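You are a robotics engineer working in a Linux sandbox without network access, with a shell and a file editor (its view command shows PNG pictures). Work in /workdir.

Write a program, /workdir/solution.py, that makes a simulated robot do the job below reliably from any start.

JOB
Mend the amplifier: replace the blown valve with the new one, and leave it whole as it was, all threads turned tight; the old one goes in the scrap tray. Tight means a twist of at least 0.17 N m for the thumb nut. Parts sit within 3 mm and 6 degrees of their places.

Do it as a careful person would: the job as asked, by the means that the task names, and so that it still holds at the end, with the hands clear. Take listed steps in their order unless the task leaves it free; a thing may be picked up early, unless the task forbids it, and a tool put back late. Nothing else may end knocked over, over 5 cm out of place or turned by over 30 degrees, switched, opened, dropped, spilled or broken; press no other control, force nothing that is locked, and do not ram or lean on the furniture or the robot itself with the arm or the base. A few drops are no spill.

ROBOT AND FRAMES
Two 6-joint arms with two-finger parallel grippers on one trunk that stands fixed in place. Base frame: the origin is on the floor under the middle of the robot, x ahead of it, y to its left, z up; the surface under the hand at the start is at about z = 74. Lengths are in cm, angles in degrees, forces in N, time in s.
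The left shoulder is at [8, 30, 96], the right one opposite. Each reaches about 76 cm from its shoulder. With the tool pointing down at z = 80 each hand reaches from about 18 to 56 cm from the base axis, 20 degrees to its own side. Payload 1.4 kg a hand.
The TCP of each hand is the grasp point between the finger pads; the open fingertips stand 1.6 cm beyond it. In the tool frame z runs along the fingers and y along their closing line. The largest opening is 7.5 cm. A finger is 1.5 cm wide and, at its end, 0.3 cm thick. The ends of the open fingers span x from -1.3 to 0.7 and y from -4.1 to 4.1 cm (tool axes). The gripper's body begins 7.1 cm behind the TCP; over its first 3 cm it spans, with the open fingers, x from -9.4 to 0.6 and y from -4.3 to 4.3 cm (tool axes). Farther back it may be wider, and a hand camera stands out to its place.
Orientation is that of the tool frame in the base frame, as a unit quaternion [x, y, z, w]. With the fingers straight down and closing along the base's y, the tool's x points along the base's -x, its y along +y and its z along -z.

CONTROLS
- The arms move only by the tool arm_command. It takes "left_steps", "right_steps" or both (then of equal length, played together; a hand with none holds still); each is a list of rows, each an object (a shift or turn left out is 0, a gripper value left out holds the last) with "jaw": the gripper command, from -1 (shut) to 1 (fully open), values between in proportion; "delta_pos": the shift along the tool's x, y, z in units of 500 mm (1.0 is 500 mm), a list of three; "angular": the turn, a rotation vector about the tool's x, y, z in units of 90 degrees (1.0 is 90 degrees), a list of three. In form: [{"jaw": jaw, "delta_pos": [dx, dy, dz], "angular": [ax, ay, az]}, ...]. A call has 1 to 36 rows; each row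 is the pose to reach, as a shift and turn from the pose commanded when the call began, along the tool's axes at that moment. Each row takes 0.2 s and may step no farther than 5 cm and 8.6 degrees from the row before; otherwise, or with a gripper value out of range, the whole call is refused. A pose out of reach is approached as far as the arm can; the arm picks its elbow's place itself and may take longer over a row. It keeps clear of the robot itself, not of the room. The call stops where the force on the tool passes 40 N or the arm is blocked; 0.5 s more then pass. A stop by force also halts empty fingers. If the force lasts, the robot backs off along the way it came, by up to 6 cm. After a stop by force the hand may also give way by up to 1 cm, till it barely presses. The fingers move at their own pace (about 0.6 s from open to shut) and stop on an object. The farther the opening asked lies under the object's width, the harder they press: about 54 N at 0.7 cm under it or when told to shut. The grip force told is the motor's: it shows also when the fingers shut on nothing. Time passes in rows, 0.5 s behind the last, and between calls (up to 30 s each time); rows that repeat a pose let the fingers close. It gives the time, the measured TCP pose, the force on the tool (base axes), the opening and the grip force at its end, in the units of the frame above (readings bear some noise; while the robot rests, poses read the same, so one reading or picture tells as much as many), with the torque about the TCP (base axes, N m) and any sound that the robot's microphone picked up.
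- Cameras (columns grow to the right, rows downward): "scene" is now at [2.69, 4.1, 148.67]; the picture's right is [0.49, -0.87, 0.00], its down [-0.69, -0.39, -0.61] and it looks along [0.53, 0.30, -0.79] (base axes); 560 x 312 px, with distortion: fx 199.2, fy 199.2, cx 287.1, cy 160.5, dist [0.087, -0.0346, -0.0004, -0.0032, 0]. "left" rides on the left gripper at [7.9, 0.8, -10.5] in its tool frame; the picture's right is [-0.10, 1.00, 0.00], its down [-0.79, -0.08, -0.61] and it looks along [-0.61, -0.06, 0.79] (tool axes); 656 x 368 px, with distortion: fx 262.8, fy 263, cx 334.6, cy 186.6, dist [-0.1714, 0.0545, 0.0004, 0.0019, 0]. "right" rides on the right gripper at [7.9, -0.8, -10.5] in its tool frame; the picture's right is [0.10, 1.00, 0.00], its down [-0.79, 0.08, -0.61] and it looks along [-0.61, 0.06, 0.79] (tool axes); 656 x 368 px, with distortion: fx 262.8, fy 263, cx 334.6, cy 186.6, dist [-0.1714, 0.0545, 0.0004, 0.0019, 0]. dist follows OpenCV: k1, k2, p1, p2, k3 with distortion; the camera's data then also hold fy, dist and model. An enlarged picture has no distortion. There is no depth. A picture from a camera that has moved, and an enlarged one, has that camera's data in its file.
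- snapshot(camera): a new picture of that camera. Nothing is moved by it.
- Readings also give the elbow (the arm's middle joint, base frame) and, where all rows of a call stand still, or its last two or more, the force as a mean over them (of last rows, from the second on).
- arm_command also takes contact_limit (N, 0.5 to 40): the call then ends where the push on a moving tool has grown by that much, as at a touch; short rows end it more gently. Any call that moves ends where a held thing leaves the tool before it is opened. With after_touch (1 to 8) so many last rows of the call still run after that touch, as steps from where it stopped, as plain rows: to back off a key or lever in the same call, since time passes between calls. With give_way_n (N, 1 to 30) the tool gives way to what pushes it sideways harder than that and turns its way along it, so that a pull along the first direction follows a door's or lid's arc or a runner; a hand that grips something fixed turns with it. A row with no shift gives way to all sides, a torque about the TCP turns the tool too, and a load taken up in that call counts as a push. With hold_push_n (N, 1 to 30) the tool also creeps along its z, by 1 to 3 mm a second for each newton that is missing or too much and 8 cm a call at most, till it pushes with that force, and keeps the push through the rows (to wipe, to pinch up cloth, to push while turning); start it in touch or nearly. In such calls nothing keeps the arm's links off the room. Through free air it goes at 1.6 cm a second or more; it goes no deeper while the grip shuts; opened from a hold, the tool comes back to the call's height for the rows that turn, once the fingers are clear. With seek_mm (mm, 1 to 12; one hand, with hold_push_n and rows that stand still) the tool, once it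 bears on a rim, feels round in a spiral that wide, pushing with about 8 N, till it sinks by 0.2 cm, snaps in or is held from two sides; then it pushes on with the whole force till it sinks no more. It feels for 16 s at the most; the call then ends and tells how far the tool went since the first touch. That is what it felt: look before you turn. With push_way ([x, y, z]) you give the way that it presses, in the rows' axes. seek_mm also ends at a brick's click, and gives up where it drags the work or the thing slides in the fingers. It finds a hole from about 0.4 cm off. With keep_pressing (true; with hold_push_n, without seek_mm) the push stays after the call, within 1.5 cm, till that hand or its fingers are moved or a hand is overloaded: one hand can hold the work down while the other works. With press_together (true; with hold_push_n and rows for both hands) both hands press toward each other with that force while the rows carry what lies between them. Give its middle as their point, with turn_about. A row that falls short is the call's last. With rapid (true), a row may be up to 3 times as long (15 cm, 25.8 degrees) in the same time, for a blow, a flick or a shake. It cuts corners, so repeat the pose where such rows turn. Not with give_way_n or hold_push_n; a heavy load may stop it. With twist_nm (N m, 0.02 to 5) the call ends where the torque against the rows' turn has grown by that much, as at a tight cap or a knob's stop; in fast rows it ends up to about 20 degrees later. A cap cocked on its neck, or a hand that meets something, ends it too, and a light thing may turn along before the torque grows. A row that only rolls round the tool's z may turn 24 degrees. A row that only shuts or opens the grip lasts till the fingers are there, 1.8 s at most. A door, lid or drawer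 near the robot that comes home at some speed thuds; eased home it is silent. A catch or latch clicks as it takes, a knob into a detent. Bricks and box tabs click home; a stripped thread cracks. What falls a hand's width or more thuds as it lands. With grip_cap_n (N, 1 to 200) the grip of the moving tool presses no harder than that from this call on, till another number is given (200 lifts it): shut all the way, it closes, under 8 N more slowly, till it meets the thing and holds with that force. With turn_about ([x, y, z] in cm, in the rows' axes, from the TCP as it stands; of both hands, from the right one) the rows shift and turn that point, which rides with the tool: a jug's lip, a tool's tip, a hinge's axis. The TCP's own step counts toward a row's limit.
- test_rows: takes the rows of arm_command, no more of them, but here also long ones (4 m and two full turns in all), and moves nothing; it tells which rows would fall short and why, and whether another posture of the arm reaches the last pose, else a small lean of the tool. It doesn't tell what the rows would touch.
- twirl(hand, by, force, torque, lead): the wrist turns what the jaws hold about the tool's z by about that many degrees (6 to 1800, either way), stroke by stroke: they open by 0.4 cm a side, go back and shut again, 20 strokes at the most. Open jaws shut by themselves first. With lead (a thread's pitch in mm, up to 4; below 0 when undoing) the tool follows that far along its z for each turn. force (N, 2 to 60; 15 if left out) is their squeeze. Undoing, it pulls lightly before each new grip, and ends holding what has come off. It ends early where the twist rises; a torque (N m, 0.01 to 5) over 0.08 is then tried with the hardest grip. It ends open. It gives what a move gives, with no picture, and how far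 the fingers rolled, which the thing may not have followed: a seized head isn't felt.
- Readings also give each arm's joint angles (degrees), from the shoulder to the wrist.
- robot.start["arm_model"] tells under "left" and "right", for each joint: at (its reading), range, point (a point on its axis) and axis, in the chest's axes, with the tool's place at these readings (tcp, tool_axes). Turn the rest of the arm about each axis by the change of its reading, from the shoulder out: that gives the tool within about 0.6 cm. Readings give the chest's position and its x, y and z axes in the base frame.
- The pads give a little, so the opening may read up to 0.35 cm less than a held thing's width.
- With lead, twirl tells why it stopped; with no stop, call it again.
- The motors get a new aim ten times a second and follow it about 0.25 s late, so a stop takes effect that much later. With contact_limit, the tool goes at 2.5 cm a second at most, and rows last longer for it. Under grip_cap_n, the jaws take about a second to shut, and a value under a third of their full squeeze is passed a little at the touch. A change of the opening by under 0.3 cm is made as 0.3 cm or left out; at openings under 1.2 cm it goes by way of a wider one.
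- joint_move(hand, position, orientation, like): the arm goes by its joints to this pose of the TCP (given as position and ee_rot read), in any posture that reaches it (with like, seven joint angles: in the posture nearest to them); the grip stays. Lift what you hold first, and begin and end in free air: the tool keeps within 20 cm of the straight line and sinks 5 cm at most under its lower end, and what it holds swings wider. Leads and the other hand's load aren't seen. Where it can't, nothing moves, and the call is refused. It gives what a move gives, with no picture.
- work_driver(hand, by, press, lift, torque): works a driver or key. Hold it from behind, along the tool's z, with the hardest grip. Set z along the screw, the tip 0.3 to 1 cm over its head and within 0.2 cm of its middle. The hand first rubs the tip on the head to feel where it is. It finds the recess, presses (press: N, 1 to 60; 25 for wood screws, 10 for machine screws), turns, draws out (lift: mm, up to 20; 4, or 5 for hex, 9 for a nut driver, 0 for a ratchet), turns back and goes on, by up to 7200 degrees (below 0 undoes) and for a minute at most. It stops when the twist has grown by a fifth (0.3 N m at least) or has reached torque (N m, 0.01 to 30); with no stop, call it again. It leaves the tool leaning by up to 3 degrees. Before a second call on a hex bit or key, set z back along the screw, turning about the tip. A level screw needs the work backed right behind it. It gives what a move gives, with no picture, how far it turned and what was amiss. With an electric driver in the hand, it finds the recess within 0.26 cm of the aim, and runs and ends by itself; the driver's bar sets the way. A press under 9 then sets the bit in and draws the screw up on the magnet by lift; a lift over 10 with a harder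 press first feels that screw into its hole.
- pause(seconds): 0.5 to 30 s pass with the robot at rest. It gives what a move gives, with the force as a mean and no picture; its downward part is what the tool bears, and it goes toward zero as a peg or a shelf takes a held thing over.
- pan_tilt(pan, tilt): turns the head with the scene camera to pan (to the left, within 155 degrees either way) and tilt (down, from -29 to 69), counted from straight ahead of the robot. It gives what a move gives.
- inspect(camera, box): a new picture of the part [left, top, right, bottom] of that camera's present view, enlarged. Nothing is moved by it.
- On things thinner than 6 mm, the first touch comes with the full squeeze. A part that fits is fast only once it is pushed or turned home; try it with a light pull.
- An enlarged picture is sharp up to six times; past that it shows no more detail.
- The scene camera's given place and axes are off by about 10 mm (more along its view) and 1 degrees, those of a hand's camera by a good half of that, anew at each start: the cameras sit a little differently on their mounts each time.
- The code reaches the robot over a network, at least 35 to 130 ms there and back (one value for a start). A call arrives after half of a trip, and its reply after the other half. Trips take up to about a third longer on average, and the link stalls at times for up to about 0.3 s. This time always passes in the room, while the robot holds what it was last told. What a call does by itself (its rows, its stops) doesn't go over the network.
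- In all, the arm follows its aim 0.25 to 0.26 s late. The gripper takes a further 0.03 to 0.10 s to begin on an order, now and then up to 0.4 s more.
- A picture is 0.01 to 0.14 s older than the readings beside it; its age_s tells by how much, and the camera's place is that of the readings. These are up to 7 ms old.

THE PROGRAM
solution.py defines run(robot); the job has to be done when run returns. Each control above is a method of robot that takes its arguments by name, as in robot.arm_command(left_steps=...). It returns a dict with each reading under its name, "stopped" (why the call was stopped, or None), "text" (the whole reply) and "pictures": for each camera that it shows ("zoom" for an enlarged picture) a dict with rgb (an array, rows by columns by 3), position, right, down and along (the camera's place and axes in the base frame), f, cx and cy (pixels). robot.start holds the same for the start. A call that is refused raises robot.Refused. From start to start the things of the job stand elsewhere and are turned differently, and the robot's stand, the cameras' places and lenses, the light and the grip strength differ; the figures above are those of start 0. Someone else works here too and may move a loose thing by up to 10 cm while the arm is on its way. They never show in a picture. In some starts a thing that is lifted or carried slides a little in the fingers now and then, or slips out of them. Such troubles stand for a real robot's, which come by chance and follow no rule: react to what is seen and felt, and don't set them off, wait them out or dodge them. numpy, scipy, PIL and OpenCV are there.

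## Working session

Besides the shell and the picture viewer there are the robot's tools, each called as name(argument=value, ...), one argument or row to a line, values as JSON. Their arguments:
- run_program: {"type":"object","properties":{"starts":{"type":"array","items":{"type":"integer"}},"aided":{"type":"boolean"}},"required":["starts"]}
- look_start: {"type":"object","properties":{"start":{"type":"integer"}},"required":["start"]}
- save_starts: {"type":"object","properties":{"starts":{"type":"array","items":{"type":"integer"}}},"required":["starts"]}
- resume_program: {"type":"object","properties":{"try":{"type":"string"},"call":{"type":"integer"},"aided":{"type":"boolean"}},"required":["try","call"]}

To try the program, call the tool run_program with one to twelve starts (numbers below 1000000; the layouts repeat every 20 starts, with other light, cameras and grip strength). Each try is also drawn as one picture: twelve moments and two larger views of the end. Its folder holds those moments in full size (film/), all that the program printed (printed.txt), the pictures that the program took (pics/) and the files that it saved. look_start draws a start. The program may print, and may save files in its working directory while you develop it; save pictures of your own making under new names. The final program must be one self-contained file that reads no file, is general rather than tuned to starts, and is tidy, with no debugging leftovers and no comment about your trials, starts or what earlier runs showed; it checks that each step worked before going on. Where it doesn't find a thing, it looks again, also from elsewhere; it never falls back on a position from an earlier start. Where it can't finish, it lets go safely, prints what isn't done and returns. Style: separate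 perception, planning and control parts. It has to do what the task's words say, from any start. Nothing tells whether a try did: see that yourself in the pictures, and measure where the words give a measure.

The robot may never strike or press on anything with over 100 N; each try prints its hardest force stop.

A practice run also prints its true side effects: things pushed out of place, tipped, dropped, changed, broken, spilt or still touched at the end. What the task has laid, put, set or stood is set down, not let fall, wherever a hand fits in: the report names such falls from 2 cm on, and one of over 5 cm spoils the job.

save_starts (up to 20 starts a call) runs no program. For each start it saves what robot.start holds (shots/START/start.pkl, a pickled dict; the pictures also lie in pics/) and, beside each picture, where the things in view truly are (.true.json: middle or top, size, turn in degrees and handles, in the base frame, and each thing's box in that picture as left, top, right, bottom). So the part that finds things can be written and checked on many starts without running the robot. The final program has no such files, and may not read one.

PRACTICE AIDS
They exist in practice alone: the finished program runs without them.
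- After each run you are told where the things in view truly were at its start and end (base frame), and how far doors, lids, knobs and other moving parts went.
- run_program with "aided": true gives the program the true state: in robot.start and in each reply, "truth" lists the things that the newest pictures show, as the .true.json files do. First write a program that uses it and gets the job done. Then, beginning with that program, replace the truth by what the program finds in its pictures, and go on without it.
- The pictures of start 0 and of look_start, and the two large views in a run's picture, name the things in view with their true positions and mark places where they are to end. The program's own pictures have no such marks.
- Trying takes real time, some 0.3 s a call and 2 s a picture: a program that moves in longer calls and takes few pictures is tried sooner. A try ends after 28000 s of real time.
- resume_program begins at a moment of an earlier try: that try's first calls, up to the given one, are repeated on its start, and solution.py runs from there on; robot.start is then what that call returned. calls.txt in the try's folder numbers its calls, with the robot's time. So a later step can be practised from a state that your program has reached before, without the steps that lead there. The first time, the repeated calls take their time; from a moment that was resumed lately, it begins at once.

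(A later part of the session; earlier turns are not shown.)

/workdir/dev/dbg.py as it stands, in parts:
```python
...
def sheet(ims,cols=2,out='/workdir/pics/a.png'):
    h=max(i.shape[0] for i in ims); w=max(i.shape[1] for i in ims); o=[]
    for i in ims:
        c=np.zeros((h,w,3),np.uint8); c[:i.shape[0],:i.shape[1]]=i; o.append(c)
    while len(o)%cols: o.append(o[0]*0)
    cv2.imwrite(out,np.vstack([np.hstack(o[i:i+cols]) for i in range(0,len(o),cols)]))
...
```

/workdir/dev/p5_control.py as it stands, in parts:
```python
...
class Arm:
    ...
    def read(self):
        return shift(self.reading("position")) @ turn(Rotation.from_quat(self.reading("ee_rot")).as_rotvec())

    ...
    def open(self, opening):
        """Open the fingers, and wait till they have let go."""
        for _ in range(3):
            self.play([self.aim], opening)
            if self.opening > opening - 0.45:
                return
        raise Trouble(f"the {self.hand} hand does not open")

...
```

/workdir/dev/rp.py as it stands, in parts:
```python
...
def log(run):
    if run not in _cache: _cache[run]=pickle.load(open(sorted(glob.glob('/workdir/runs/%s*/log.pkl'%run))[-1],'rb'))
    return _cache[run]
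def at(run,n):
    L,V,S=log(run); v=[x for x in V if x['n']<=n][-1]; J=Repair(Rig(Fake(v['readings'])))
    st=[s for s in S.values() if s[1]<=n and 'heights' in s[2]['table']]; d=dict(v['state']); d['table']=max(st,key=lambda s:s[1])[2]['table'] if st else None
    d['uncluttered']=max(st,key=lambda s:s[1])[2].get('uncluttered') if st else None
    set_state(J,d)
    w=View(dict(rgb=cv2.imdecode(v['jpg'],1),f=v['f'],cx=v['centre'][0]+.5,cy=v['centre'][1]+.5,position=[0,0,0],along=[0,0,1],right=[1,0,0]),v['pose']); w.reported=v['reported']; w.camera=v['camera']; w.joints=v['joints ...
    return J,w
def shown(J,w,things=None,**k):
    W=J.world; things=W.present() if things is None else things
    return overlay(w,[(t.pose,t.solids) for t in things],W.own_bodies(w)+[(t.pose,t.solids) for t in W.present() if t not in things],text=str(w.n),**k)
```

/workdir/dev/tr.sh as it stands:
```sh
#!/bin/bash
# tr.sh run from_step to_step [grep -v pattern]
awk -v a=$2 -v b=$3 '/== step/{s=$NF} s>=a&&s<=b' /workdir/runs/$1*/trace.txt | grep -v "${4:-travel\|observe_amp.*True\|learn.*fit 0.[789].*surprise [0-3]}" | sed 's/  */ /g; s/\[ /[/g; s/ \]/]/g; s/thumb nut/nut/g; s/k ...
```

run_program(
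  starts=[140,142,143,144,145,146,147,148,156,161,164,169],
  aided=true,
)

```text
start 140: the program ran to its end; ended at 1022 s after 653 calls; force stops 0; side effects: none; picture: runs/041_start140/film.png
truly, at the start (base frame, cm): valve amplifier middle [47.5, 13.7, 82.6], turned -83.0 degrees; guard cage middle [43.8, 13.2, 85.7], turned -83.0 degrees; new valve middle [65.1, 4.6, 75.5], turned -152.0 degrees; valve shield middle [43.7, 13.2, 83.8], turned -83.0 degrees; thumb nut middle [43.0, 20.0, 90.6], turned -83.0 degrees; thumb nut middle [44.5, 6.5, 90.6], turned -83.0 degrees; scrap tray top [50.8, -8.6, 74.4], turned -76.0 degrees; transistor middle [49.7, -35.0, 74.7], turned -90.0 degrees; transistor middle [43.7, -41.2, 74.7], turned -90.0 degrees; yellow potentiometer middle [49.7, -41.2, 75.7], turned -90.0 degrees; white jack socket middle [55.7, -34.8, 74.7], turned -90.0 degrees; pedal battery middle [42.7, -48.2, 74.8], turned -90.0 degrees; black jack socket middle [61.7, -35.2, 74.7], turned -90.0 degrees; circuit board middle [54.2, -48.2, 75.6], turned -90.0 degrees; parts rest middle [54.2, -48.2, 74.6], turned -90.0 degrees; scrap tray middle [50.8, -8.6, 75.5], turned 104.0 degrees
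truly, at the end (base frame, cm): valve amplifier middle [47.5, 13.7, 82.6], turned -83.0 degrees; guard cage middle [43.8, 13.3, 85.7], turned -83.0 degrees; valve shield middle [43.7, 13.3, 83.8], turned -84.0 degrees; thumb nut middle [43.0, 20.0, 90.6], turned 155.0 degrees; thumb nut middle [44.5, 6.5, 90.6], turned -83.0 degrees; blown valve middle [50.1, -8.8, 75.9], turned -170.0 degrees; scrap tray top [50.8, -8.6, 74.4], turned -76.0 degrees; pedal battery middle [42.7, -48.2, 74.8], turned -90.0 degrees; transistor middle [43.7, -41.2, 74.7], turned -90.0 degrees; yellow potentiometer middle [49.7, -41.2, 75.7], turned -90.0 degrees; circuit board middle [54.2, -48.2, 75.6], turned -90.0 degrees; pedal base middle [54.2, -59.0, 75.0], turned -90.0 degrees; parts rest middle [54.2, -48.2, 74.6], turned -90.0 degrees; transistor middle [49.7, -35.0, 74.7], turned -90.0 degrees; pedal cover middle [54.2, -69.8, 75.5], turned -90.0 degrees; blue potentiometer middle [55.7, -41.2, 75.7], turned -90.0 degrees
undone: [] time 1021.5

start 142: the program ran to its end; ended at 931 s after 580 calls; force stops 0; side effects: none; picture: runs/041_start142/film.png
truly, at the start (base frame, cm): valve amplifier middle [50.6, 18.9, 82.6], turned -100.0 degrees; guard cage middle [46.8, 19.6, 85.7], turned -100.0 degrees; new valve middle [63.1, -8.2, 75.5], turned -149.0 degrees; valve shield middle [46.8, 19.6, 83.8], turned -100.0 degrees; thumb nut middle [48.0, 26.3, 90.6], turned -100.0 degrees; thumb nut middle [45.6, 12.9, 90.6], turned -100.0 degrees; scrap tray top [42.7, -10.8, 74.4], turned 90.0 degrees; transistor middle [44.7, -35.0, 74.7], turned -90.0 degrees; transistor middle [38.7, -41.2, 74.7], turned -90.0 degrees; white jack socket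 middle [50.7, -34.8, 74.7], turned -90.0 degrees; yellow potentiometer middle [44.7, -41.2, 75.7], turned -90.0 degrees; blue potentiometer middle [50.7, -41.2, 75.7], turned -90.0 degrees; black jack socket middle [56.7, -35.2, 74.7], turned -90.0 degrees; pedal battery middle [37.7, -48.2, 74.8], turned -90.0 degrees; scrap tray middle [42.7, -10.8, 75.5], turned -90.0 degrees; circuit board middle [49.2, -48.2, 75.6], turned -90.0 degrees
truly, at the end (base frame, cm): valve amplifier middle [50.6, 18.9, 82.6], turned -100.0 degrees; guard cage middle [46.9, 19.7, 85.7], turned -100.0 degrees; valve shield middle [46.8, 19.6, 83.8], turned -100.0 degrees; thumb nut middle [48.0, 26.3, 90.6], turned -147.0 degrees; thumb nut middle [45.6, 12.9, 90.6], turned -98.0 degrees; blown valve middle [43.3, -10.7, 76.0], turned -77.0 degrees; scrap tray top [42.7, -10.8, 74.4], turned 90.0 degrees; pedal battery middle [37.7, -48.2, 74.8], turned -90.0 degrees; yellow potentiometer middle [44.7, -41.2, 75.7], turned -90.0 degrees; circuit board middle [49.2, -48.2, 75.6], turned -90.0 degrees; pedal base middle [49.2, -59.0, 75.0], turned -90.0 degrees; parts rest middle [49.2, -48.2, 74.6], turned -90.0 degrees; pedal cover middle [49.2, -69.8, 75.5], turned -90.0 degrees; blue potentiometer middle [50.7, -41.2, 75.7], turned -90.0 degrees; white jack socket middle [50.7, -34.8, 74.7], turned -90.0 degrees; red potentiometer middle [56.7, -41.2, 75.7], turned -90.0 degrees
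undone: [] time 930.8

start 143: the program ran to its end; ended at 681 s after 407 calls; force stops 0; side effects: none; picture: runs/041_start143/film.png
truly, at the start (base frame, cm): valve amplifier middle [41.4, 11.6, 82.6], turned -74.0 degrees; guard cage middle [37.7, 10.6, 85.7], turned -74.0 degrees; new valve middle [64.3, -11.8, 75.5], turned 54.0 degrees; valve shield middle [37.7, 10.6, 83.8], turned -74.0 degrees; thumb nut middle [35.9, 17.1, 90.6], turned -74.0 degrees; thumb nut middle [39.6, 4.0, 90.6], turned -74.0 degrees; scrap tray top [37.7, -15.8, 74.4], turned 90.0 degrees; transistor middle [39.7, -40.0, 74.7], turned -90.0 degrees; white jack socket middle [45.7, -39.8, 74.7], turned -90.0 degrees; scrap tray middle [37.7, -15.8, 75.5], turned -90.0 degrees; black jack socket middle [51.7, -40.2, 74.7], turned -90.0 degrees; yellow potentiometer middle [39.7, -46.2, 75.7], turned -90.0 degrees; blue potentiometer middle [45.7, -46.2, 75.7], turned -90.0 degrees; transistor middle [33.7, -46.2, 74.7], turned -90.0 degrees; valve stand middle [51.7, -15.2, 74.9], turned -90.0 degrees; red potentiometer middle [51.7, -46.2, 75.7], turned -90.0 degrees
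truly, at the end (base frame, cm): valve amplifier middle [41.1, 11.7, 82.6], turned -77.0 degrees; keeper bar middle [37.5, 10.9, 88.6], turned -77.0 degrees; guard cage middle [38.0, 10.9, 86.6], turned -68.0 degrees; new valve middle [64.3, -11.8, 75.5], turned 54.0 degrees; valve shield middle [37.4, 10.9, 83.8], turned -77.0 degrees; thumb nut middle [31.5, -3.2, 74.6], turned 179.0 degrees; thumb nut middle [28.8, 1.7, 74.6], turned 50.0 degrees; blown valve middle [37.4, 10.9, 83.5], turned -77.0 degrees; scrap tray top [37.7, -15.8, 74.4], turned 90.0 degrees; pedal battery middle [32.7, -53.2, 74.8], turned -90.0 degrees; transistor middle [33.7, -46.2, 74.7], turned -90.0 degrees; yellow potentiometer middle [39.7, -46.2, 75.7], turned -90.0 degrees; circuit board middle [44.2, -53.2, 75.6], turned -90.0 degrees; parts rest middle [44.2, -53.2, 74.6], turned -90.0 degrees; transistor middle [39.7, -40.0, 74.7], turned -90.0 degrees; blue potentiometer middle [45.7, -46.2, 75.7], turned -90.0 degrees
While taking off the thumb nut: the amplifier is not where it was.
While taking off the guard cage: the amplifier is not where it was.
While taking off the guard cage: cannot find the amplifier.
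While taking off the guard cage: cannot find the amplifier.
While taking off the guard cage: cannot find the amplifier.
While taking off the guard cage: cannot find the amplifier.
While taking off the guard cage: cannot find the amplifier.
undone: ['taking off the guard cage', 'picking up the guard cage', 'taking off the keeper bar', 'picking up the keeper bar', 'taking off the valve shield', 'picking up the valve shield', 'scrapping the blown valve', 'fitting the new valve', 'fitting the valve shield', 'fitting the keeper bar', 'fitting the guard cage', 'tightening a thumb nut', 'tightening a thumb nut', 'checking the amplifier'] time 680.9

start 144: the program ran to its end; ended at 1103 s after 724 calls; force stops 0; side effects: none; picture: runs/041_start144/film.png
truly, at the start (base frame, cm): valve amplifier middle [47.0, -12.7, 82.6], turned -173.0 degrees; guard cage middle [46.6, -9.0, 85.7], turned -173.0 degrees; new valve middle [42.4, -36.1, 75.6], turned -168.0 degrees; valve shield middle [46.6, -9.0, 83.8], turned -173.0 degrees; thumb nut middle [53.4, -8.2, 90.6], turned -173.0 degrees; thumb nut middle [39.8, -9.7, 90.6], turned -173.0 degrees; scrap tray top [22.6, -30.8, 74.4], turned 45.0 degrees; valve stand middle [32.9, -40.2, 74.9], turned -135.0 degrees; scrap tray middle [22.6, -30.8, 75.5], turned -135.0 degrees; leaflet middle [67.1, -39.8, 87.3], turned -142.0 degrees; black jack socket middle [15.2, -57.9, 74.7], turned -135.0 degrees; white jack socket middle [11.2, -53.4, 74.7], turned -135.0 degrees; red potentiometer middle [11.0, -62.2, 75.7], turned -135.0 degrees; blue potentiometer middle [6.7, -57.9, 75.7], turned -135.0 degrees
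truly, at the end (base frame, cm): valve amplifier middle [47.0, -12.7, 82.6], turned -173.0 degrees; guard cage middle [46.6, -9.0, 85.7], turned -174.0 degrees; valve shield middle [46.6, -9.0, 83.8], turned -173.0 degrees; thumb nut middle [53.4, -8.2, 90.6], turned -56.0 degrees; thumb nut middle [39.8, -9.7, 90.6], turned 63.0 degrees; blown valve middle [22.0, -30.9, 76.0], turned 138.0 degrees; scrap tray top [22.6, -30.8, 74.4], turned 45.0 degrees; black jack socket middle [15.2, -57.9, 74.7], turned -135.0 degrees; valve stand middle [32.9, -40.2, 74.9], turned -135.0 degrees; foot switch middle [8.3, -69.4, 76.0], turned -135.0 degrees; yellow potentiometer middle [2.5, -53.7, 75.7], turned -135.0 degrees; circuit board middle [0.7, -61.8, 75.6], turned -135.0 degrees; parts rest middle [0.7, -61.8, 74.6], turned -135.0 degrees; scrap tray middle [22.6, -30.8, 75.5], turned -135.0 degrees; leaflet middle [13.1, -89.5, 87.3], turned -135.0 degrees; pedal base middle [-6.9, -69.4, 75.0], turned -135.0 degrees
undone: [] time 1102.2

start 145: the program ran to its end; ended at 1378 s after 484 calls; force stops 0; side effects: va cage on the floor; picture: runs/041_start145/film.png
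truly, at the start (base frame, cm): valve amplifier middle [47.5, 12.4, 82.6], turned -94.0 degrees; guard cage middle [43.7, 12.7, 85.7], turned -94.0 degrees; new valve middle [70.9, 3.0, 75.5], turned 70.0 degrees; valve shield middle [43.7, 12.7, 83.8], turned -94.0 degrees; thumb nut middle [44.2, 19.5, 90.6], turned -94.0 degrees; thumb nut middle [43.2, 5.9, 90.6], turned -94.0 degrees; scrap tray top [64.1, -13.5, 74.4], turned 124.0 degrees; scrap tray middle [64.1, -13.5, 75.5], turned -56.0 degrees; leaflet middle [74.5, 28.3, 87.3], turned -57.0 degrees; valve stand middle [72.1, -6.0, 74.9], turned -45.0 degrees; transistor middle [81.1, -32.0, 74.7], turned -45.0 degrees; transistor middle [81.2, -40.7, 74.7], turned -45.0 degrees
truly, at the end (base frame, cm): valve amplifier middle [47.5, 12.4, 82.6], turned -94.0 degrees; keeper bar middle [43.7, 12.7, 88.6], turned -94.0 degrees; guard cage middle [36.0, 55.6, 2.8], turned 16.0 degrees; new valve middle [70.9, 3.0, 75.5], turned 70.0 degrees; valve shield middle [43.7, 12.7, 83.8], turned -94.0 degrees; thumb nut middle [31.3, 10.9, 74.6], turned 163.0 degrees; thumb nut middle [32.0, 4.0, 74.6], turned 144.0 degrees; scrap tray top [64.1, -13.5, 74.4], turned 124.0 degrees
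While taking off the guard cage: the left arm was stopped (stopped in row 3 (left hand): the held thing left the tool; the commanded pose is now the measured one).
While picking up the guard cage: cannot find the guard cage.
While picking up the guard cage: cannot find the guard cage.
While picking up the guard cage: cannot find the guard cage.
While picking up the guard cage: cannot find the guard cage.
While picking up the guard cage: cannot find the guard cage.
While picking up the guard cage: cannot find the guard cage.
undone: ['picking up the guard cage', 'taking off the keeper bar', 'picking up the keeper bar', 'taking off the valve shield', 'picking up the valve shield', 'scrapping the blown valve', 'fitting the new valve', 'fitting the valve shield', 'fitting the keeper bar', 'fitting the guard cage', 'tightening a thumb nut', 'tightening a thumb nut', 'checking the amplifier'] time 1378.0

start 146: the program ran to its end; ended at 926 s after 596 calls; force stops 0; side effects: none; picture: runs/041_start146/film.png
truly, at the start (base frame, cm): valve amplifier middle [46.1, 17.4, 82.6], turned -100.0 degrees; guard cage middle [42.4, 18.0, 85.7], turned -100.0 degrees; new valve middle [50.1, -14.4, 75.5], turned 80.0 degrees; valve shield middle [42.4, 18.0, 83.8], turned -100.0 degrees; thumb nut middle [43.5, 24.7, 90.6], turned -100.0 degrees; thumb nut middle [41.2, 11.3, 90.6], turned -100.0 degrees; scrap tray top [43.1, -5.1, 74.4], turned 7.0 degrees; transistor middle [44.7, -40.0, 74.7], turned -90.0 degrees; white jack socket middle [50.7, -39.8, 74.7], turned -90.0 degrees; transistor middle [38.7, -46.2, 74.7], turned -90.0 degrees; yellow potentiometer middle [44.7, -46.2, 75.7], turned -90.0 degrees; blue potentiometer middle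 [50.7, -46.2, 75.7], turned -90.0 degrees; valve stand middle [56.9, -15.2, 74.9], turned -90.0 degrees; red potentiometer middle [56.7, -46.2, 75.7], turned -90.0 degrees; pedal battery middle [37.7, -53.2, 74.8], turned -90.0 degrees; circuit board middle [49.2, -53.2, 75.6], turned -90.0 degrees
truly, at the end (base frame, cm): valve amplifier middle [46.1, 17.4, 82.6], turned -100.0 degrees; guard cage middle [42.5, 18.1, 85.7], turned -100.0 degrees; new valve middle [42.4, 18.0, 83.5], turned -91.0 degrees; valve shield middle [42.4, 18.0, 83.8], turned -100.0 degrees; thumb nut middle [43.5, 24.7, 90.6], turned 79.0 degrees; thumb nut middle [41.2, 11.3, 90.6], turned -126.0 degrees; blown valve middle [43.0, -5.4, 76.0], turned 107.0 degrees; scrap tray top [43.1, -5.1, 74.4], turned 7.0 degrees; pedal battery middle [37.7, -53.2, 74.8], turned -90.0 degrees; transistor middle [38.7, -46.2, 74.7], turned -90.0 degrees; yellow potentiometer middle [44.7, -46.2, 75.7], turned -90.0 degrees; circuit board middle [49.2, -53.2, 75.6], turned -90.0 degrees; transistor middle [44.7, -40.0, 74.7], turned -90.0 degrees; parts rest middle [49.2, -53.2, 74.6], turned -90.0 degrees; pedal base middle [49.2, -64.0, 75.0], turned -90.0 degrees; blue potentiometer middle [50.7, -46.2, 75.7], turned -90.0 degrees
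undone: [] time 926.1

start 147: the program ran to its end; ended at 1108 s after 737 calls; force stops 0; side effects: none; picture: runs/041_start147/film.png
truly, at the start (base frame, cm): valve amplifier middle [52.9, 12.4, 82.6], turned -82.0 degrees; guard cage middle [49.1, 11.9, 85.7], turned -82.0 degrees; new valve middle [61.8, -6.6, 75.6], turned 150.0 degrees; valve shield middle [49.1, 11.9, 83.8], turned -82.0 degrees; thumb nut middle [48.2, 18.7, 90.6], turned -82.0 degrees; thumb nut middle [50.0, 5.2, 90.6], turned -82.0 degrees; scrap tray top [42.2, -19.9, 74.4], turned -72.0 degrees; scrap tray middle [42.2, -19.9, 75.5], turned 108.0 degrees; valve stand middle [56.7, -25.2, 74.9], turned -90.0 degrees; transistor middle [44.7, -50.0, 74.7], turned -90.0 degrees; white jack socket middle [50.7, -49.8, 74.7], turned -90.0 degrees; black jack socket middle [56.7, -50.2, 74.7], turned -90.0 degrees; transistor middle [38.7, -56.2, 74.7], turned -90.0 degrees; yellow potentiometer middle [44.7, -56.2, 75.7], turned -90.0 degrees; blue potentiometer middle [50.7, -56.2, 75.7], turned -90.0 degrees; red potentiometer middle [56.7, -56.2, 75.7], turned -90.0 degrees
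truly, at the end (base frame, cm): valve amplifier middle [52.9, 12.4, 82.6], turned -82.0 degrees; guard cage middle [49.0, 11.9, 85.7], turned -82.0 degrees; new valve middle [49.1, 11.9, 83.5], turned 23.0 degrees; valve shield middle [49.1, 11.9, 83.8], turned -82.0 degrees; thumb nut middle [48.2, 18.7, 90.6], turned 111.0 degrees; thumb nut middle [50.0, 5.2, 90.6], turned -83.0 degrees; blown valve middle [41.1, -20.5, 76.0], turned -158.0 degrees; scrap tray top [42.2, -19.9, 74.4], turned -72.0 degrees; transistor middle [38.7, -56.2, 74.7], turned -90.0 degrees; pedal battery middle [37.7, -63.2, 74.8], turned -90.0 degrees; yellow potentiometer middle [44.7, -56.2, 75.7], turned -90.0 degrees; transistor middle [44.7, -50.0, 74.7], turned -90.0 degrees; circuit board middle [49.2, -63.2, 75.6], turned -90.0 degrees; blue potentiometer middle [50.7, -56.2, 75.7], turned -90.0 degrees; white jack socket middle [50.7, -49.8, 74.7], turned -90.0 degrees; parts rest middle [49.2, -63.2, 74.6], turned -90.0 degrees
undone: [] time 1107.1

start 148: the program ran to its end; ended at 1011 s after 647 calls; force stops 0; side effects: none; picture: runs/041_start148/film.png
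truly, at the start (base frame, cm): valve amplifier middle [48.5, 28.4, 82.6], turned -79.0 degrees; guard cage middle [44.8, 27.7, 85.7], turned -79.0 degrees; new valve middle [62.8, 9.4, 75.6], turned -177.0 degrees; valve shield middle [44.8, 27.7, 83.8], turned -79.0 degrees; thumb nut middle [46.0, 21.0, 90.6], turned -79.0 degrees; scrap tray top [47.7, -5.8, 74.4], turned 90.0 degrees; transistor middle [43.7, -36.2, 74.7], turned -90.0 degrees; transistor middle [49.7, -30.0, 74.7], turned -90.0 degrees; yellow potentiometer middle [49.7, -36.2, 75.7], turned -90.0 degrees; pedal battery middle [42.7, -43.2, 74.8], turned -90.0 degrees; white jack socket middle [55.7, -29.8, 74.7], turned -90.0 degrees; blue potentiometer middle [55.7, -36.2, 75.7], turned -90.0 degrees; circuit board middle [54.2, -43.2, 75.6], turned -90.0 degrees; parts rest middle [54.2, -43.2, 74.6], turned -90.0 degrees; black jack socket middle [61.7, -30.2, 74.7], turned -90.0 degrees; red potentiometer middle [61.7, -36.2, 75.7], turned -90.0 degrees
truly, at the end (base frame, cm): valve amplifier middle [48.5, 28.4, 82.6], turned -79.0 degrees; guard cage middle [44.9, 27.8, 85.7], turned -79.0 degrees; valve shield middle [44.8, 27.7, 83.8], turned -79.0 degrees; thumb nut middle [43.5, 34.3, 90.6], turned -140.0 degrees; thumb nut middle [46.0, 21.0, 90.6], turned -125.0 degrees; blown valve middle [47.5, -6.0, 76.0], turned -24.0 degrees; scrap tray top [47.7, -5.8, 74.4], turned 90.0 degrees; pedal battery middle [42.7, -43.2, 74.8], turned -90.0 degrees; pedal base middle [54.2, -54.0, 75.0], turned -90.0 degrees; pedal cover middle [54.2, -64.8, 75.5], turned -90.0 degrees; yellow potentiometer middle [49.7, -36.2, 75.7], turned -90.0 degrees; circuit board middle [54.2, -43.2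, 75.6], turned -90.0 degrees; parts rest middle [54.2, -43.2, 74.6], turned -90.0 degrees
undone: [] time 1010.8

start 156: the program ran to its end; ended at 900 s after 581 calls; force stops 0; side effects: none; picture: runs/041_start156/film.png
truly, at the start (base frame, cm): valve amplifier middle [46.9, 31.2, 82.6], turned -71.0 degrees; keeper bar middle [43.3, 30.0, 88.6], turned -71.0 degrees; guard cage middle [43.3, 30.0, 85.7], turned -71.0 degrees; new valve middle [56.3, 12.0, 75.5], turned 111.0 degrees; valve shield middle [43.3, 30.0, 83.8], turned -71.0 degrees; thumb nut middle [41.1, 36.4, 90.6], turned -71.0 degrees; thumb nut middle [45.4, 23.5, 90.6], turned -71.0 degrees; scrap tray top [41.9, 2.0, 74.4], turned -30.0 degrees; transistor middle [44.7, -30.0, 74.7], turned -90.0 degrees; transistor middle [38.7, -36.2, 74.7], turned -90.0 degrees; yellow potentiometer middle [44.7, -36.2, 75.7], turned -90.0 degrees; white jack socket middle [50.7, -29.8, 74.7], turned -90.0 degrees; blue potentiometer middle [50.7, -36.2, 75.7], turned -90.0 degrees; pedal battery middle [37.7, -43.2, 74.8], turned -90.0 degrees; circuit board middle [49.2, -43.2, 75.6], turned -90.0 degrees; parts rest middle [49.2, -43.2, 74.6], turned -90.0 degrees
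truly, at the end (base frame, cm): valve amplifier middle [46.9, 31.2, 82.6], turned -71.0 degrees; keeper bar middle [43.3, 29.9, 88.6], turned -71.0 degrees; guard cage middle [43.3, 29.9, 85.7], turned -71.0 degrees; new valve middle [43.3, 30.0, 83.5], turned 137.0 degrees; valve shield middle [43.3, 30.0, 83.8], turned -71.0 degrees; thumb nut middle [41.1, 36.4, 90.6], turned -18.0 degrees; thumb nut middle [45.4, 23.5, 90.6], turned -89.0 degrees; blown valve middle [42.0, 1.8, 76.0], turned 99.0 degrees; scrap tray top [41.9, 2.0, 74.4], turned -30.0 degrees; pedal battery middle [37.7, -43.2, 74.8], turned -90.0 degrees; pedal base middle [49.2, -54.0, 75.0], turned -90.0 degrees; pedal cover middle [49.2, -64.8, 75.5], turned -90.0 degrees; circuit board middle [49.2, -43.2, 75.6], turned -90.0 degrees; yellow potentiometer middle [44.7, -36.2, 75.7], turned -90.0 degrees; parts rest middle [49.2, -43.2, 74.6], turned -90.0 degrees; blue potentiometer middle [50.7, -36.2, 75.7], turned -90.0 degrees
undone: [] time 899.3

start 161: the program ran to its end; ended at 1064 s after 703 calls; force stops 0; side effects: none; picture: runs/041_start161/film.png
truly, at the start (base frame, cm): valve amplifier middle [44.7, 15.1, 82.6], turned -63.0 degrees; guard cage middle [41.3, 13.3, 85.7], turned -63.0 degrees; new valve middle [80.1, -17.9, 75.6], turned -71.0 degrees; valve shield middle [41.3, 13.3, 83.8], turned -63.0 degrees; thumb nut middle [38.2, 19.4, 90.6], turned -63.0 degrees; thumb nut middle [44.4, 7.3, 90.6], turned -63.0 degrees; scrap tray top [63.5, -9.3, 74.4], turned -41.0 degrees; scrap tray middle [63.5, -9.3, 75.5], turned 139.0 degrees; leaflet middle [78.1, 28.1, 87.3], turned -52.0 degrees
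truly, at the end (base frame, cm): valve amplifier middle [44.7, 15.1, 82.6], turned -63.0 degrees; guard cage middle [41.4, 13.3, 85.7], turned -63.0 degrees; new valve middle [41.3, 13.3, 83.5], turned 30.0 degrees; valve shield middle [41.3, 13.3, 83.8], turned -63.0 degrees; thumb nut middle [38.2, 19.4, 90.6], turned -143.0 degrees; thumb nut middle [44.4, 7.3, 90.6], turned 161.0 degrees; blown valve middle [64.3, -9.7, 76.0], turned -135.0 degrees; scrap tray top [63.5, -9.3, 74.4], turned -41.0 degrees
undone: [] time 1063.7

start 164: the program ran to its end; ended at 1049 s after 729 calls; force stops 0; side effects: none; picture: runs/041_start164/film.png
truly, at the start (base frame, cm): valve amplifier middle [47.0, -12.7, 82.6], turned -173.0 degrees; guard cage middle [46.6, -9.0, 85.7], turned -173.0 degrees; new valve middle [42.4, -36.1, 75.6], turned -168.0 degrees; valve shield middle [46.6, -9.0, 83.8], turned -173.0 degrees; thumb nut middle [53.4, -8.2, 90.6], turned -173.0 degrees; thumb nut middle [39.8, -9.7, 90.6], turned -173.0 degrees; scrap tray top [22.6, -30.8, 74.4], turned 45.0 degrees; valve stand middle [32.9, -40.2, 74.9], turned -135.0 degrees; scrap tray middle [22.6, -30.8, 75.5], turned -135.0 degrees; leaflet middle [67.1, -39.8, 87.3], turned -142.0 degrees; white jack socket middle [11.2, -53.4, 74.7], turned -135.0 degrees; black jack socket middle [15.2, -57.9, 74.7], turned -135.0 degrees
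truly, at the end (base frame, cm): valve amplifier middle [47.0, -12.7, 82.6], turned -173.0 degrees; guard cage middle [46.6, -8.9, 85.7], turned -173.0 degrees; valve shield middle [46.6, -9.0, 83.8], turned -173.0 degrees; thumb nut middle [53.4, -8.2, 90.6], turned 177.0 degrees; thumb nut middle [39.8, -9.7, 90.6], turned -9.0 degrees; blown valve middle [23.0, -30.6, 76.0], turned -59.0 degrees; scrap tray top [22.6, -30.8, 74.4], turned 45.0 degrees; black jack socket middle [15.2, -57.9, 74.7], turned -135.0 degrees; valve stand middle [32.9, -40.2, 74.9], turned -135.0 degrees; foot switch middle [8.3, -69.4, 76.0], turned -135.0 degrees; scrap tray middle [22.6, -30.8, 75.5], turned -135.0 degrees; leaflet middle [13.1, -89.5, 87.3], turned -135.0 degrees
undone: [] time 1048.8

start 169: the program ran to its end; ended at 1023 s after 670 calls; force stops 0; side effects: none; picture: runs/041_start169/film.png
truly, at the start (base frame, cm): valve amplifier middle [47.7, 10.3, 82.6], turned -74.0 degrees; guard cage middle [44.0, 9.2, 85.7], turned -74.0 degrees; new valve middle [69.3, 15.0, 75.5], turned -141.0 degrees; valve shield middle [44.0, 9.2, 83.8], turned -74.0 degrees; thumb nut middle [42.1, 15.7, 90.6], turned -74.0 degrees; thumb nut middle [45.9, 2.7, 90.6], turned -74.0 degrees; scrap tray top [62.6, -9.3, 74.4], turned 135.0 degrees; scrap tray middle [62.6, -9.3, 75.5], turned -45.0 degrees; leaflet middle [73.8, 31.5, 87.3], turned -43.0 degrees; transistor middle [81.2, -33.6, 74.7], turned -45.0 degrees; transistor middle [81.1, -25.0, 74.7], turned -45.0 degrees
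truly, at the end (base frame, cm): valve amplifier middle [47.7, 10.3, 82.6], turned -74.0 degrees; guard cage middle [44.0, 9.3, 85.7], turned -74.0 degrees; new valve middle [44.0, 9.2, 83.5], turned -150.0 degrees; valve shield middle [44.0, 9.2, 83.8], turned -74.0 degrees; thumb nut middle [42.1, 15.7, 90.6], turned -166.0 degrees; thumb nut middle [45.9, 2.7, 90.6], turned -111.0 degrees; blown valve middle [62.6, -9.2, 75.9], turned 83.0 degrees; scrap tray top [62.6, -9.3, 74.4], turned 135.0 degrees
While tightening a thumb nut: something keeps the fingers from the thumb nut.
undone: [] time 1022.7
```

```bash
cd /workdir/dev; grep -v -E "stroke|travel|close 3" ../runs/041_start143/trace.txt | cut -c1-170 | head -150
```

```text
   0    0.0 == step 0
   0    0.0 prepare(None)
   0    0.0   wake()
   2    1.2     fit_fingers(view2, None) -> fit 1.00/197  
   4    2.5     fit_fingers(view4, fit 1.00/197) -> fit 0.91/205  
   7    6.1     fit_fingers(view7, None) -> fit 1.00/197  
   9    7.8     fit_fingers(view9, fit 1.00/197) -> fit 0.96/214  
  10   10.0   survey((amplifier))
  13   11.1       find_on_seat(scene, amplifier) ->   
  14   11.1         fit_resting(view14, amplifier, @[38.6 11.  74. ], 0.80, 8) -> fit 0.92/717  
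  14   11.1           learn scene fit 0.92/595 surprise 1.4
  14   11.1         observe_amplifier(view14) -> True  
  14   11.1       find_near(scene, amplifier, @[38.6 11.  74. ]) ->   
  14   11.1     find_in(view13, amplifier) ->   cpu 9.3
  17   21.6   calibrate(left)
  19   25.3       learn left fit 0.87/583 surprise 1.4
  19   25.3     observe_amplifier(view19) -> True  
  21   28.5     observe_amplifier(view21) -> False  
  21   28.5         learn left fit 0.85/654 surprise 1.9
  21   28.5       observe_amplifier(view21) -> True  
  21   28.5     relearn_arm(view21) -> True  
  23   34.3       learn left fit 0.81/460 surprise 6.3
  23   34.3     observe_amplifier(view23) -> True  
  25   38.9       learn left fit 0.85/599 surprise 5.6
  25   38.9     observe_amplifier(view25) -> True  
  26   42.4   calibrate(right)
  28   50.0       learn right fit 0.87/707 surprise 3.9
  28   50.0     observe_amplifier(view28) -> True  
  30   51.9       learn right fit 0.90/658 surprise 1.6
  30   51.9     observe_amplifier(view30) -> True  
  32   53.9       learn right fit 0.91/744 surprise 1.4
  32   53.9     observe_amplifier(view32) -> True  
  33   58.9   survey((amplifier,scrap tray,new valve), (valve stand))
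  37   60.0       learn scene fit 0.90/656 surprise 0.2
  37   60.0     observe_amplifier(view37) -> True  
  37   60.0       find_on_seat(scene, scrap tray) ->   
  38   60.0         fit_resting(view38, scrap tray, @[ 39. -17.  74.], 0.80, 8) -> fit 0.66/103  
  38   60.0       find_near(scene, scrap tray, @[ 39. -17.  74.]) ->  scrap tray at [ 38.75 -17.01  75.42] 
  38   60.0     find_in(view36, scrap tray) ->  scrap tray at [ 38.75 -17.01  75.42] 
  38   60.0       find_on_seat(scene, new valve) ->   
  39   60.0         fit_resting(view39, new valve, @[ 61.7 -11.5  75.6], 0.80, 8) -> fit 0.98/81  
  39   60.0         fit_resting(view39, new valve, @[ 63.1 -13.4  75.6], 0.80, 8) -> fit 0.98/81  
  39   60.0       find_near(scene, new valve, @[ 62.  -11.5  75.6]) ->  new valve at [ 65.52 -13.51  75.47] err [ 1.22 -1.71 -0.03] tilt 92.1/92 
  39   60.0     find_in(view36, new valve) ->  new valve at [ 65.52 -13.51  75.47] err [ 1.22 -1.71 -0.03] tilt 92.1/92 cpu 1.7
  39   60.0       find_on_seat(scene, valve stand) ->   
  40   60.0         fit_resting(view40, valve stand, @[ 53.2 -16.8  74. ], 0.80, 8) -> fit 0.99/182  
  40   60.0       find_near(scene, valve stand, @[ 53.2 -16.8  74. ]) ->  valve stand at [ 52.95 -16.66  74.94] 
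  40   60.0     find_in(view36, valve stand) ->  valve stand at [ 52.95 -16.66  74.94] 
  43   64.8     transfer(new valve, ., (thumb nut,thumb nut,guard cage,keeper bar)) -> r30>l0 cost 23.0  cpu 2.1
  43   64.8   allot_spots() -> None  cpu 5.4
  43   64.8 == step 1
  43   64.8 take_off(thumb nut)
  43   64.8   unscrew(thumb nut)
  43   64.8     grasp(thumb nut, l0, @[37.9 16.  90. ])
  45   74.0         learn left fit 0.90/683 surprise 4.4
  45   74.0       observe_amplifier(view45) -> True  
  51   80.6       -> True thumb nut at [37.81 16.04 90.63] err [ 1.91 -1.06  0.03] tilt 0.0/0 
  52   80.6       learn left fit 0.88/638 surprise 3.7
  52   80.6     observe_amplifier(view52) -> True  
  53   80.6     fit_gripped(view53, thumb nut, 0.25, 2.50) -> fit 0.89/223  
  53   80.6     bias [-0.05  0.    0.06 -0.06 -0.06  0.01] thumb nut at [37.84 16.05 90.61] err [ 1.94 -1.05  0.01] tilt 0.0/0
  59   88.1     observe_amplifier(view59) -> False  cpu 1.6
  90  135.6     observe_amplifier(view90) -> False  cpu 2.2
 114  183.8     comes_off() -> False  
 121  190.2     observe_amplifier(view121) -> False  cpu 1.7
 124  198.2     comes_off() -> False  
 134  216.5     comes_off() -> True  
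 134  216.5   transfer(thumb nut, .) -> l0 cost 0.4  
 134  216.5   bring(thumb nut, .)
 134  216.5     transfer(thumb nut, .) -> l0 cost 0.4  
 136  221.7     fit_gripped(view136, thumb nut, 0.25, 2.50) -> fit 0.82/199  
 136  221.7   sight_load(left, thumb nut) ->  thumb nut at [32.2 -6.4 79.4] err [ 0.4 -1.9 -0.5] tilt 1.2/2 
 136  221.7   set_down(left, thumb nut, @[32.  -5.  74.4])
 143  230.5     release(left, thumb nut) ->  thumb nut at [31.92 -5.25 74.26] err [ 0.42 -2.05 -0.34] tilt 0.6/0 
 143  230.5     ->  thumb nut at [31.92 -5.25 74.26] err [ 0.42 -2.05 -0.34] tilt 0.0/0 
 144  230.5     fit_resting(view144, thumb nut, @[31.9 -5.2 73.6], 0.60, 4) -> fit 0.87/214  
 144  230.5   sight(thumb nut, left) ->  thumb nut at [31.82 -5.32 74.18] err [ 0.32 -2.12 -0.42] tilt 0.3/0 
 144  230.5 stand_up(thumb nut)
 144  230.5 == step 2
 144  230.5 take_off(thumb nut)
 144  230.5   unscrew(thumb nut)
 144  230.5     grasp(thumb nut, l0, @[41.3  2.9 90. ])
 146  233.9       observe_amplifier(view146) -> False  
 147  233.9       observe_amplifier(view147) -> False  
 147  233.9       !! TROUBLE the amplifier is not where it was
 147  233.9 recover(thumb nut)
 147  233.9   back_off()
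 151  241.4   survey((amplifier), ())
 155  242.4     observe_amplifier(view155) -> False  
 155  242.4       find_on_seat(scene, amplifier) ->   
 156  242.4         fit_resting(view156, amplifier, @[38.8  9.5 74. ], 0.80, 8) -> fit 0.90/675  
 156  242.4           learn scene fit 0.90/557 surprise 0.4
 156  242.4         observe_amplifier(view156) -> True  
 156  242.4       find_near(scene, amplifier, @[38.8  9.5 74. ]) ->   
 156  242.4     find_in(view154, amplifier) ->   cpu 8.4
 160  252.4     fit_seated(view160, thumb nut) -> fit 0.98/91  
 160  252.4   find_on_seat(scene, thumb nut) ->  thumb nut at [40.57  3.16 90.62] err [ 1.67 -1.14  0.02] tilt 0.0/0 
 160  252.4 take_off(thumb nut)
 160  252.4   unscrew(thumb nut)
 160  252.4     grasp(thumb nut, l0, @[40.6  3.2 90. ])
 162  257.0       observe_amplifier(view162) -> False  
 163  257.0         learn scene fit 0.89/604 surprise 0.3
 163  257.0       observe_amplifier(view163) -> True  
 163  257.0           learn left fit 0.89/488 surprise 2.0
 163  257.0         observe_amplifier(view162) -> True  
 163  257.0       relearn_arm(view162) -> True  
 170  265.6       -> True thumb nut at [40.55  3.17 90.62] err [ 1.65 -1.13  0.02] tilt 0.0/0 
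 171  265.6       learn left fit 0.86/473 surprise 2.9
 171  265.6     observe_amplifier(view171) -> True  
 172  265.6     fit_gripped(view172, thumb nut, 0.25, 2.50) -> fit 0.90/224  
 172  265.6     bias [-0.05  0.    0.04 -0.1   0.21  0.02] thumb nut at [40.55  3.16 90.61] err [ 1.65 -1.14  0.01] tilt 0.0/0
 178  272.5     observe_amplifier(view178) -> False  cpu 2.2
 204  311.3     observe_amplifier(view204) -> False  cpu 2.0
 237  357.1     observe_amplifier(view237) -> False  cpu 2.0
 247  374.2     comes_off() -> False  
 256  386.4     comes_off() -> False  
 262  395.7     comes_off() -> False  
 271  407.4     comes_off() -> False  
 272  409.2     !! OUT OF REACH rm can: row 1 (row 1: the arm can't take that pose from this posture; short by 0.0 cm and 4.0 degrees)
 276  412.7     observe_amplifier(view276) -> False  cpu 1.7
 279  420.3     comes_off() -> False  
 285  429.9     comes_off() -> False  
 292  440.2     comes_off() -> True  
 292  440.2     transfer(new valve, ., (thumb nut,thumb nut,guard cage,keeper bar)) -> r30>l0 cost 23.0  
 292  440.2   allot_spots() -> None  cpu 3.4
 292  440.2   bring(thumb nut, .)
 292  440.2     transfer(thumb nut, .) -> l0 cost 0.4  
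 294  447.4     fit_gripped(view294, thumb nut, 0.25, 2.50) -> fit 0.90/206  
 294  447.4   sight_load(left, thumb nut) ->  thumb nut at [30.4  -0.61 77.85] err [ 1.1  -1.61  0.05] tilt 2.9/3 
 294  447.4   set_down(left, thumb nut, @[29.   2.  74.4])
 298  453.3       !! OUT OF REACH rm can: row 1 (row 1: the arm can't take that pose from this posture; short by 0.0 cm and 4.0 degrees)
 299  454.7     release(left, thumb nut) ->  thumb nut at [29.84 -0.03 74.95] err [ 1.04 -1.73  0.35] tilt 4.5/0 
 299  454.7     ->  thumb nut at [29.84 -0.03 74.95] err [ 1.04 -1.73  0.35] tilt 0.0/0 
 300  454.7     fit_resting(view300, thumb nut, @[29.8 -0.  74.3], 0.60, 4) -> fit 0.94/247  
 300  454.7   sight(thumb nut, left) ->  thumb nut at [29.8   0.22 74.56] err [ 1.   -1.48 -0.04] tilt 0.3/0 
 300  454.7 stand_up(thumb nut)
 300  454.7 == step 3
 300  454.7 take_off(guard cage)
 300  454.7   transfer(guard cage, .) -> l14 cost 3.7  
 300  454.7   bring(guard cage, .)
 300  454.7     transfer(guard cage, .) -> l14 cost 3.7  
 300  454.7     grasp(guard cage, l14, @[39.2  9.8 79.4])
 302  461.7       observe_amplifier(view302) -> False  cpu 2.4
 303  461.7       observe_amplifier(view303) -> False  
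 303  461.7       !! TROUBLE the amplifier is not where it was
 303  461.7 recover(guard cage)
 303  461.7   back_off()
 307  472.5   survey((amplifier), ())
 311  473.5     observe_amplifier(view311) -> False  
 311  473.5       find_on_seat(scene, amplifier) ->   
```

```bash
cd /workdir/dev; W=190 ./tr.sh 041_start145 3 4 | head -50
```

```text
 164 279.0 == step 3
 164 279.0 take_off(cage)
 164 279.0 transfer(cage, .) -> l14 cost 2.9 
 164 279.0 bring(cage, .)
 164 279.0 transfer(cage, .) -> l14 cost 2.9 
 164 279.0 grasp(cage, l14, @[43.7 13.2 79.3])
 172 291.0 close 200 width 4.77 grip 49.8
 172 291.0 -> True cage at [43.72 13.21 85.61] err [0.02 0.51 -0.09] tilt 0.0/0 
 174 291.0 fit_gripped(view174, cage, 0.25, 2.50) -> fit 0.78/604 
 174 291.0 bias [0.05 -0. -0.01 0.06 -0.27 0.12] cage at [43.72 13.22 85.59] err [0.02 0.52 -0.11] tilt 0.0/0
 174 291.0 lift(left, cage)
 179 298.3 raise_clear cage 13.5 lags [0.97 0.99 0.77 0.66 0.56]
 179 298.3 -> cage at [43.21 13.61 98.52] err [0.41 0.61 0.02] tilt 1.6/2 
 179 298.3 transfer(cage, .) -> l14 cost 0.6 
 181 301.9 fit_gripped(view181, cage, 0.25, 2.50) -> fit 0.83/703 
 181 301.9 sight_load(left, cage) -> cage at [31.33 27.13 84.79] err [-0.07 0.43 0.09] tilt 2.0/2 
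 181 301.9 set_down(left, cage, @[32. 27. 74.4])
 182 304.1 !! stopped: stopped in row 3 (left hand): the held thing left the tool; the commanded pose is now the measured one
 182 304.1 heard thud, thud
 182 304.1 !! TROUBLE the left arm was stopped (stopped in row 3 (left hand): the held thing left the tool; the commanded pose is now the measured one)
 182 304.1 recover(cage)
 182 304.1 back_off()
 191 314.1 find_on_seat(scene, cage) -> cage at [32.03 27.16 81.96] err [-3.97 -28.44 79.16] tilt 0.1/90 
 191 314.1 survey((amplifier), (cage))
 195 315.4 find_on_seat(scene, cage) -> cage at [32.03 27.16 81.96] err [-3.97 -28.44 79.16] tilt 0.1/90 
 195 315.4 find_in(view194, cage) -> cage at [32.03 27.16 81.96] err [-3.97 -28.44 79.16] tilt 0.1/90 cpu 2.8
 198 319.8 take_off(cage)
 198 319.8 stand_up(cage)
 198 319.8 survey((amplifier,cage))
 202 321.6 find_on_seat(scene, cage) -> cage at [32.03 27.16 81.96] err [-3.97 -28.44 79.16] tilt 0.1/90 
 202 321.6 find_in(view201, cage) -> cage at [32.03 27.16 81.96] err [-3.97 -28.44 79.16] tilt 0.1/90 cpu 2.9
 205 326.4 find_on_seat(scene, cage) -> cage at [32.03 27.16 81.96] err [-3.97 -28.44 79.16] tilt 0.1/90 
 205 326.4 find_in(view205, cage) -> cage at [32.03 27.16 81.96] err [-3.97 -28.44 79.16] tilt 0.1/90 cpu 2.9
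 208 331.1 find_on_seat(scene, cage) -> cage at [32.03 27.16 81.96] err [-3.97 -28.44 79.16] tilt 0.1/90 
 208 331.1 find_in(view208, cage) -> cage at [32.03 27.16 81.96] err [-3.97 -28.44 79.16] tilt 0.1/90 cpu 3.2
 210 337.4 find_on_seat(left, cage) -> cage at [32.03 27.16 81.96] err [-3.97 -28.44 79.16] tilt 0.1/90 
 210 337.4 find_in(view210, cage) -> cage at [32.03 27.16 81.96] err [-3.97 -28.44 79.16] tilt 0.1/90 cpu 12.7
 212 351.9 find_on_seat(left, cage) -> cage at [32.03 27.16 81.96] err [-3.97 -28.44 79.16] tilt 0.1/90 
 212 351.9 find_in(view212, cage) -> cage at [32.03 27.16 81.96] err [-3.97 -28.44 79.16] tilt 0.1/90 cpu 15.9
 215 374.4 find_on_seat(right, cage) -> cage at [32.03 27.16 81.96] err [-3.97 -28.44 79.16] tilt 0.1/90 
 215 374.4 find_in(view215, cage) -> cage at [32.03 27.16 81.96] err [-3.97 -28.44 79.16] tilt 0.1/90 cpu 12.8
 218 394.4 find_on_seat(left, cage) -> cage at [32.03 27.16 81.96] err [-3.97 -28.44 79.16] tilt 0.1/90 
 218 394.4 find_in(view218, cage) -> cage at [32.03 27.16 81.96] err [-3.97 -28.44 79.16] tilt 0.1/90 cpu 14.1
 220 412.4 find_on_seat(left, cage) -> cage at [32.03 27.16 81.96] err [-3.97 -28.44 79.16] tilt 0.1/90 
 221 412.4 find_near(left, cage, @[45.5 32.3 74.]) -> cage at [32.03 27.16 81.96] err [-3.97 -28.44 79.16] tilt 0.1/90 
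 221 412.4 find_in(view220, cage) -> cage at [32.03 27.16 81.96] err [-3.97 -28.44 79.16] tilt 0.1/90 cpu 12.5
 224 433.3 find_on_seat(right, cage) -> cage at [32.03 27.16 81.96] err [-3.97 -28.44 79.16] tilt 0.1/90 
 224 433.3 find_in(view224, cage) -> cage at [32.03 27.16 81.96] err [-3.97 -28.44 79.16] tilt 0.1/90 cpu 7.7
 227 448.4 find_on_seat(left, cage) -> cage at [32.03 27.16 81.96] err [-3.97 -28.44 79.16] tilt 0.1/90 
 227 448.4 find_in(view227, cage) -> cage at [32.03 27.16 81.96] err [-3.97 -28.44 79.16] tilt 0.1/90 cpu 11.7
```

```bash
cd /workdir/dev; cat > t.py <<'E'
exec(open('/workdir/dev/rp.py').read())
L,V,S=log('041_start145')
for n in range(179,186):
    name,k,r=L[n-1]
    t=[x for x in r.get('truth') or [] if x['name']=='guard cage']
    print(n,name,len(k.get('left_steps',[])),r.get('time_s'),[(x['centre'],x['yaw'],x['tilt']) for x in t], r.get('left_position'),r.get('left_width'), r.get('left_contact_force'))
ims=[]
for n in (40,181,191,194):
    J,w=at('041_start145',n); ims.append(shown(J,w))
sheet(ims,2)
E
OMP_NUM_THREADS=1 python3 t.py; cat ../runs/041_start145/calls.txt | sed -n 178,186p | cut -c1-250
```

```text
179 arm_command 2 298.3 [([42.8, 13.0, 98.5], -95.0, 2)] [42.55, 12.48, 105.23] 4.77 [-4.1, 2.4, -5.9]
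180 arm_command 14 301.9 [([31.4, 26.7, 84.7], -121.0, 2)] [31.33, 26.92, 91.28] 4.77 [1.9, -2.8, -4.1]
181 inspect 0 None [([31.4, 26.7, 84.7], -121.0, 2)] None None None
182 arm_command 3 304.1 [([38.1, 48.1, 6.9], 15.0, 168)] [31.85, 26.98, 88.47] 0.0 [0.5, -0.2, -0.1]
183 pause 0 305.7 [([36.0, 55.6, 2.8], 16.0, 90)] [31.85, 26.98, 88.47] 0.0 [0.1, 1.1, 0.4]
184 arm_command 1 306.5 [([36.0, 55.6, 2.8], 16.0, 90)] [31.85, 26.98, 88.47] 0.0 [0.2, -0.1, 0.9]
185 arm_command 1 307.7 [([36.0, 55.6, 2.8], 16.0, 90)] [31.85, 26.96, 88.47] 3.5 [-0.2, -0.1, -0.2]
178 297.3 s arm_command
179 298.3 s arm_command
180 301.9 s arm_command
181 302.0 s inspect
182 304.1 s arm_command
183 305.7 s pause
184 306.5 s arm_command
185 307.7 s arm_command
186 308.9 s arm_command
```

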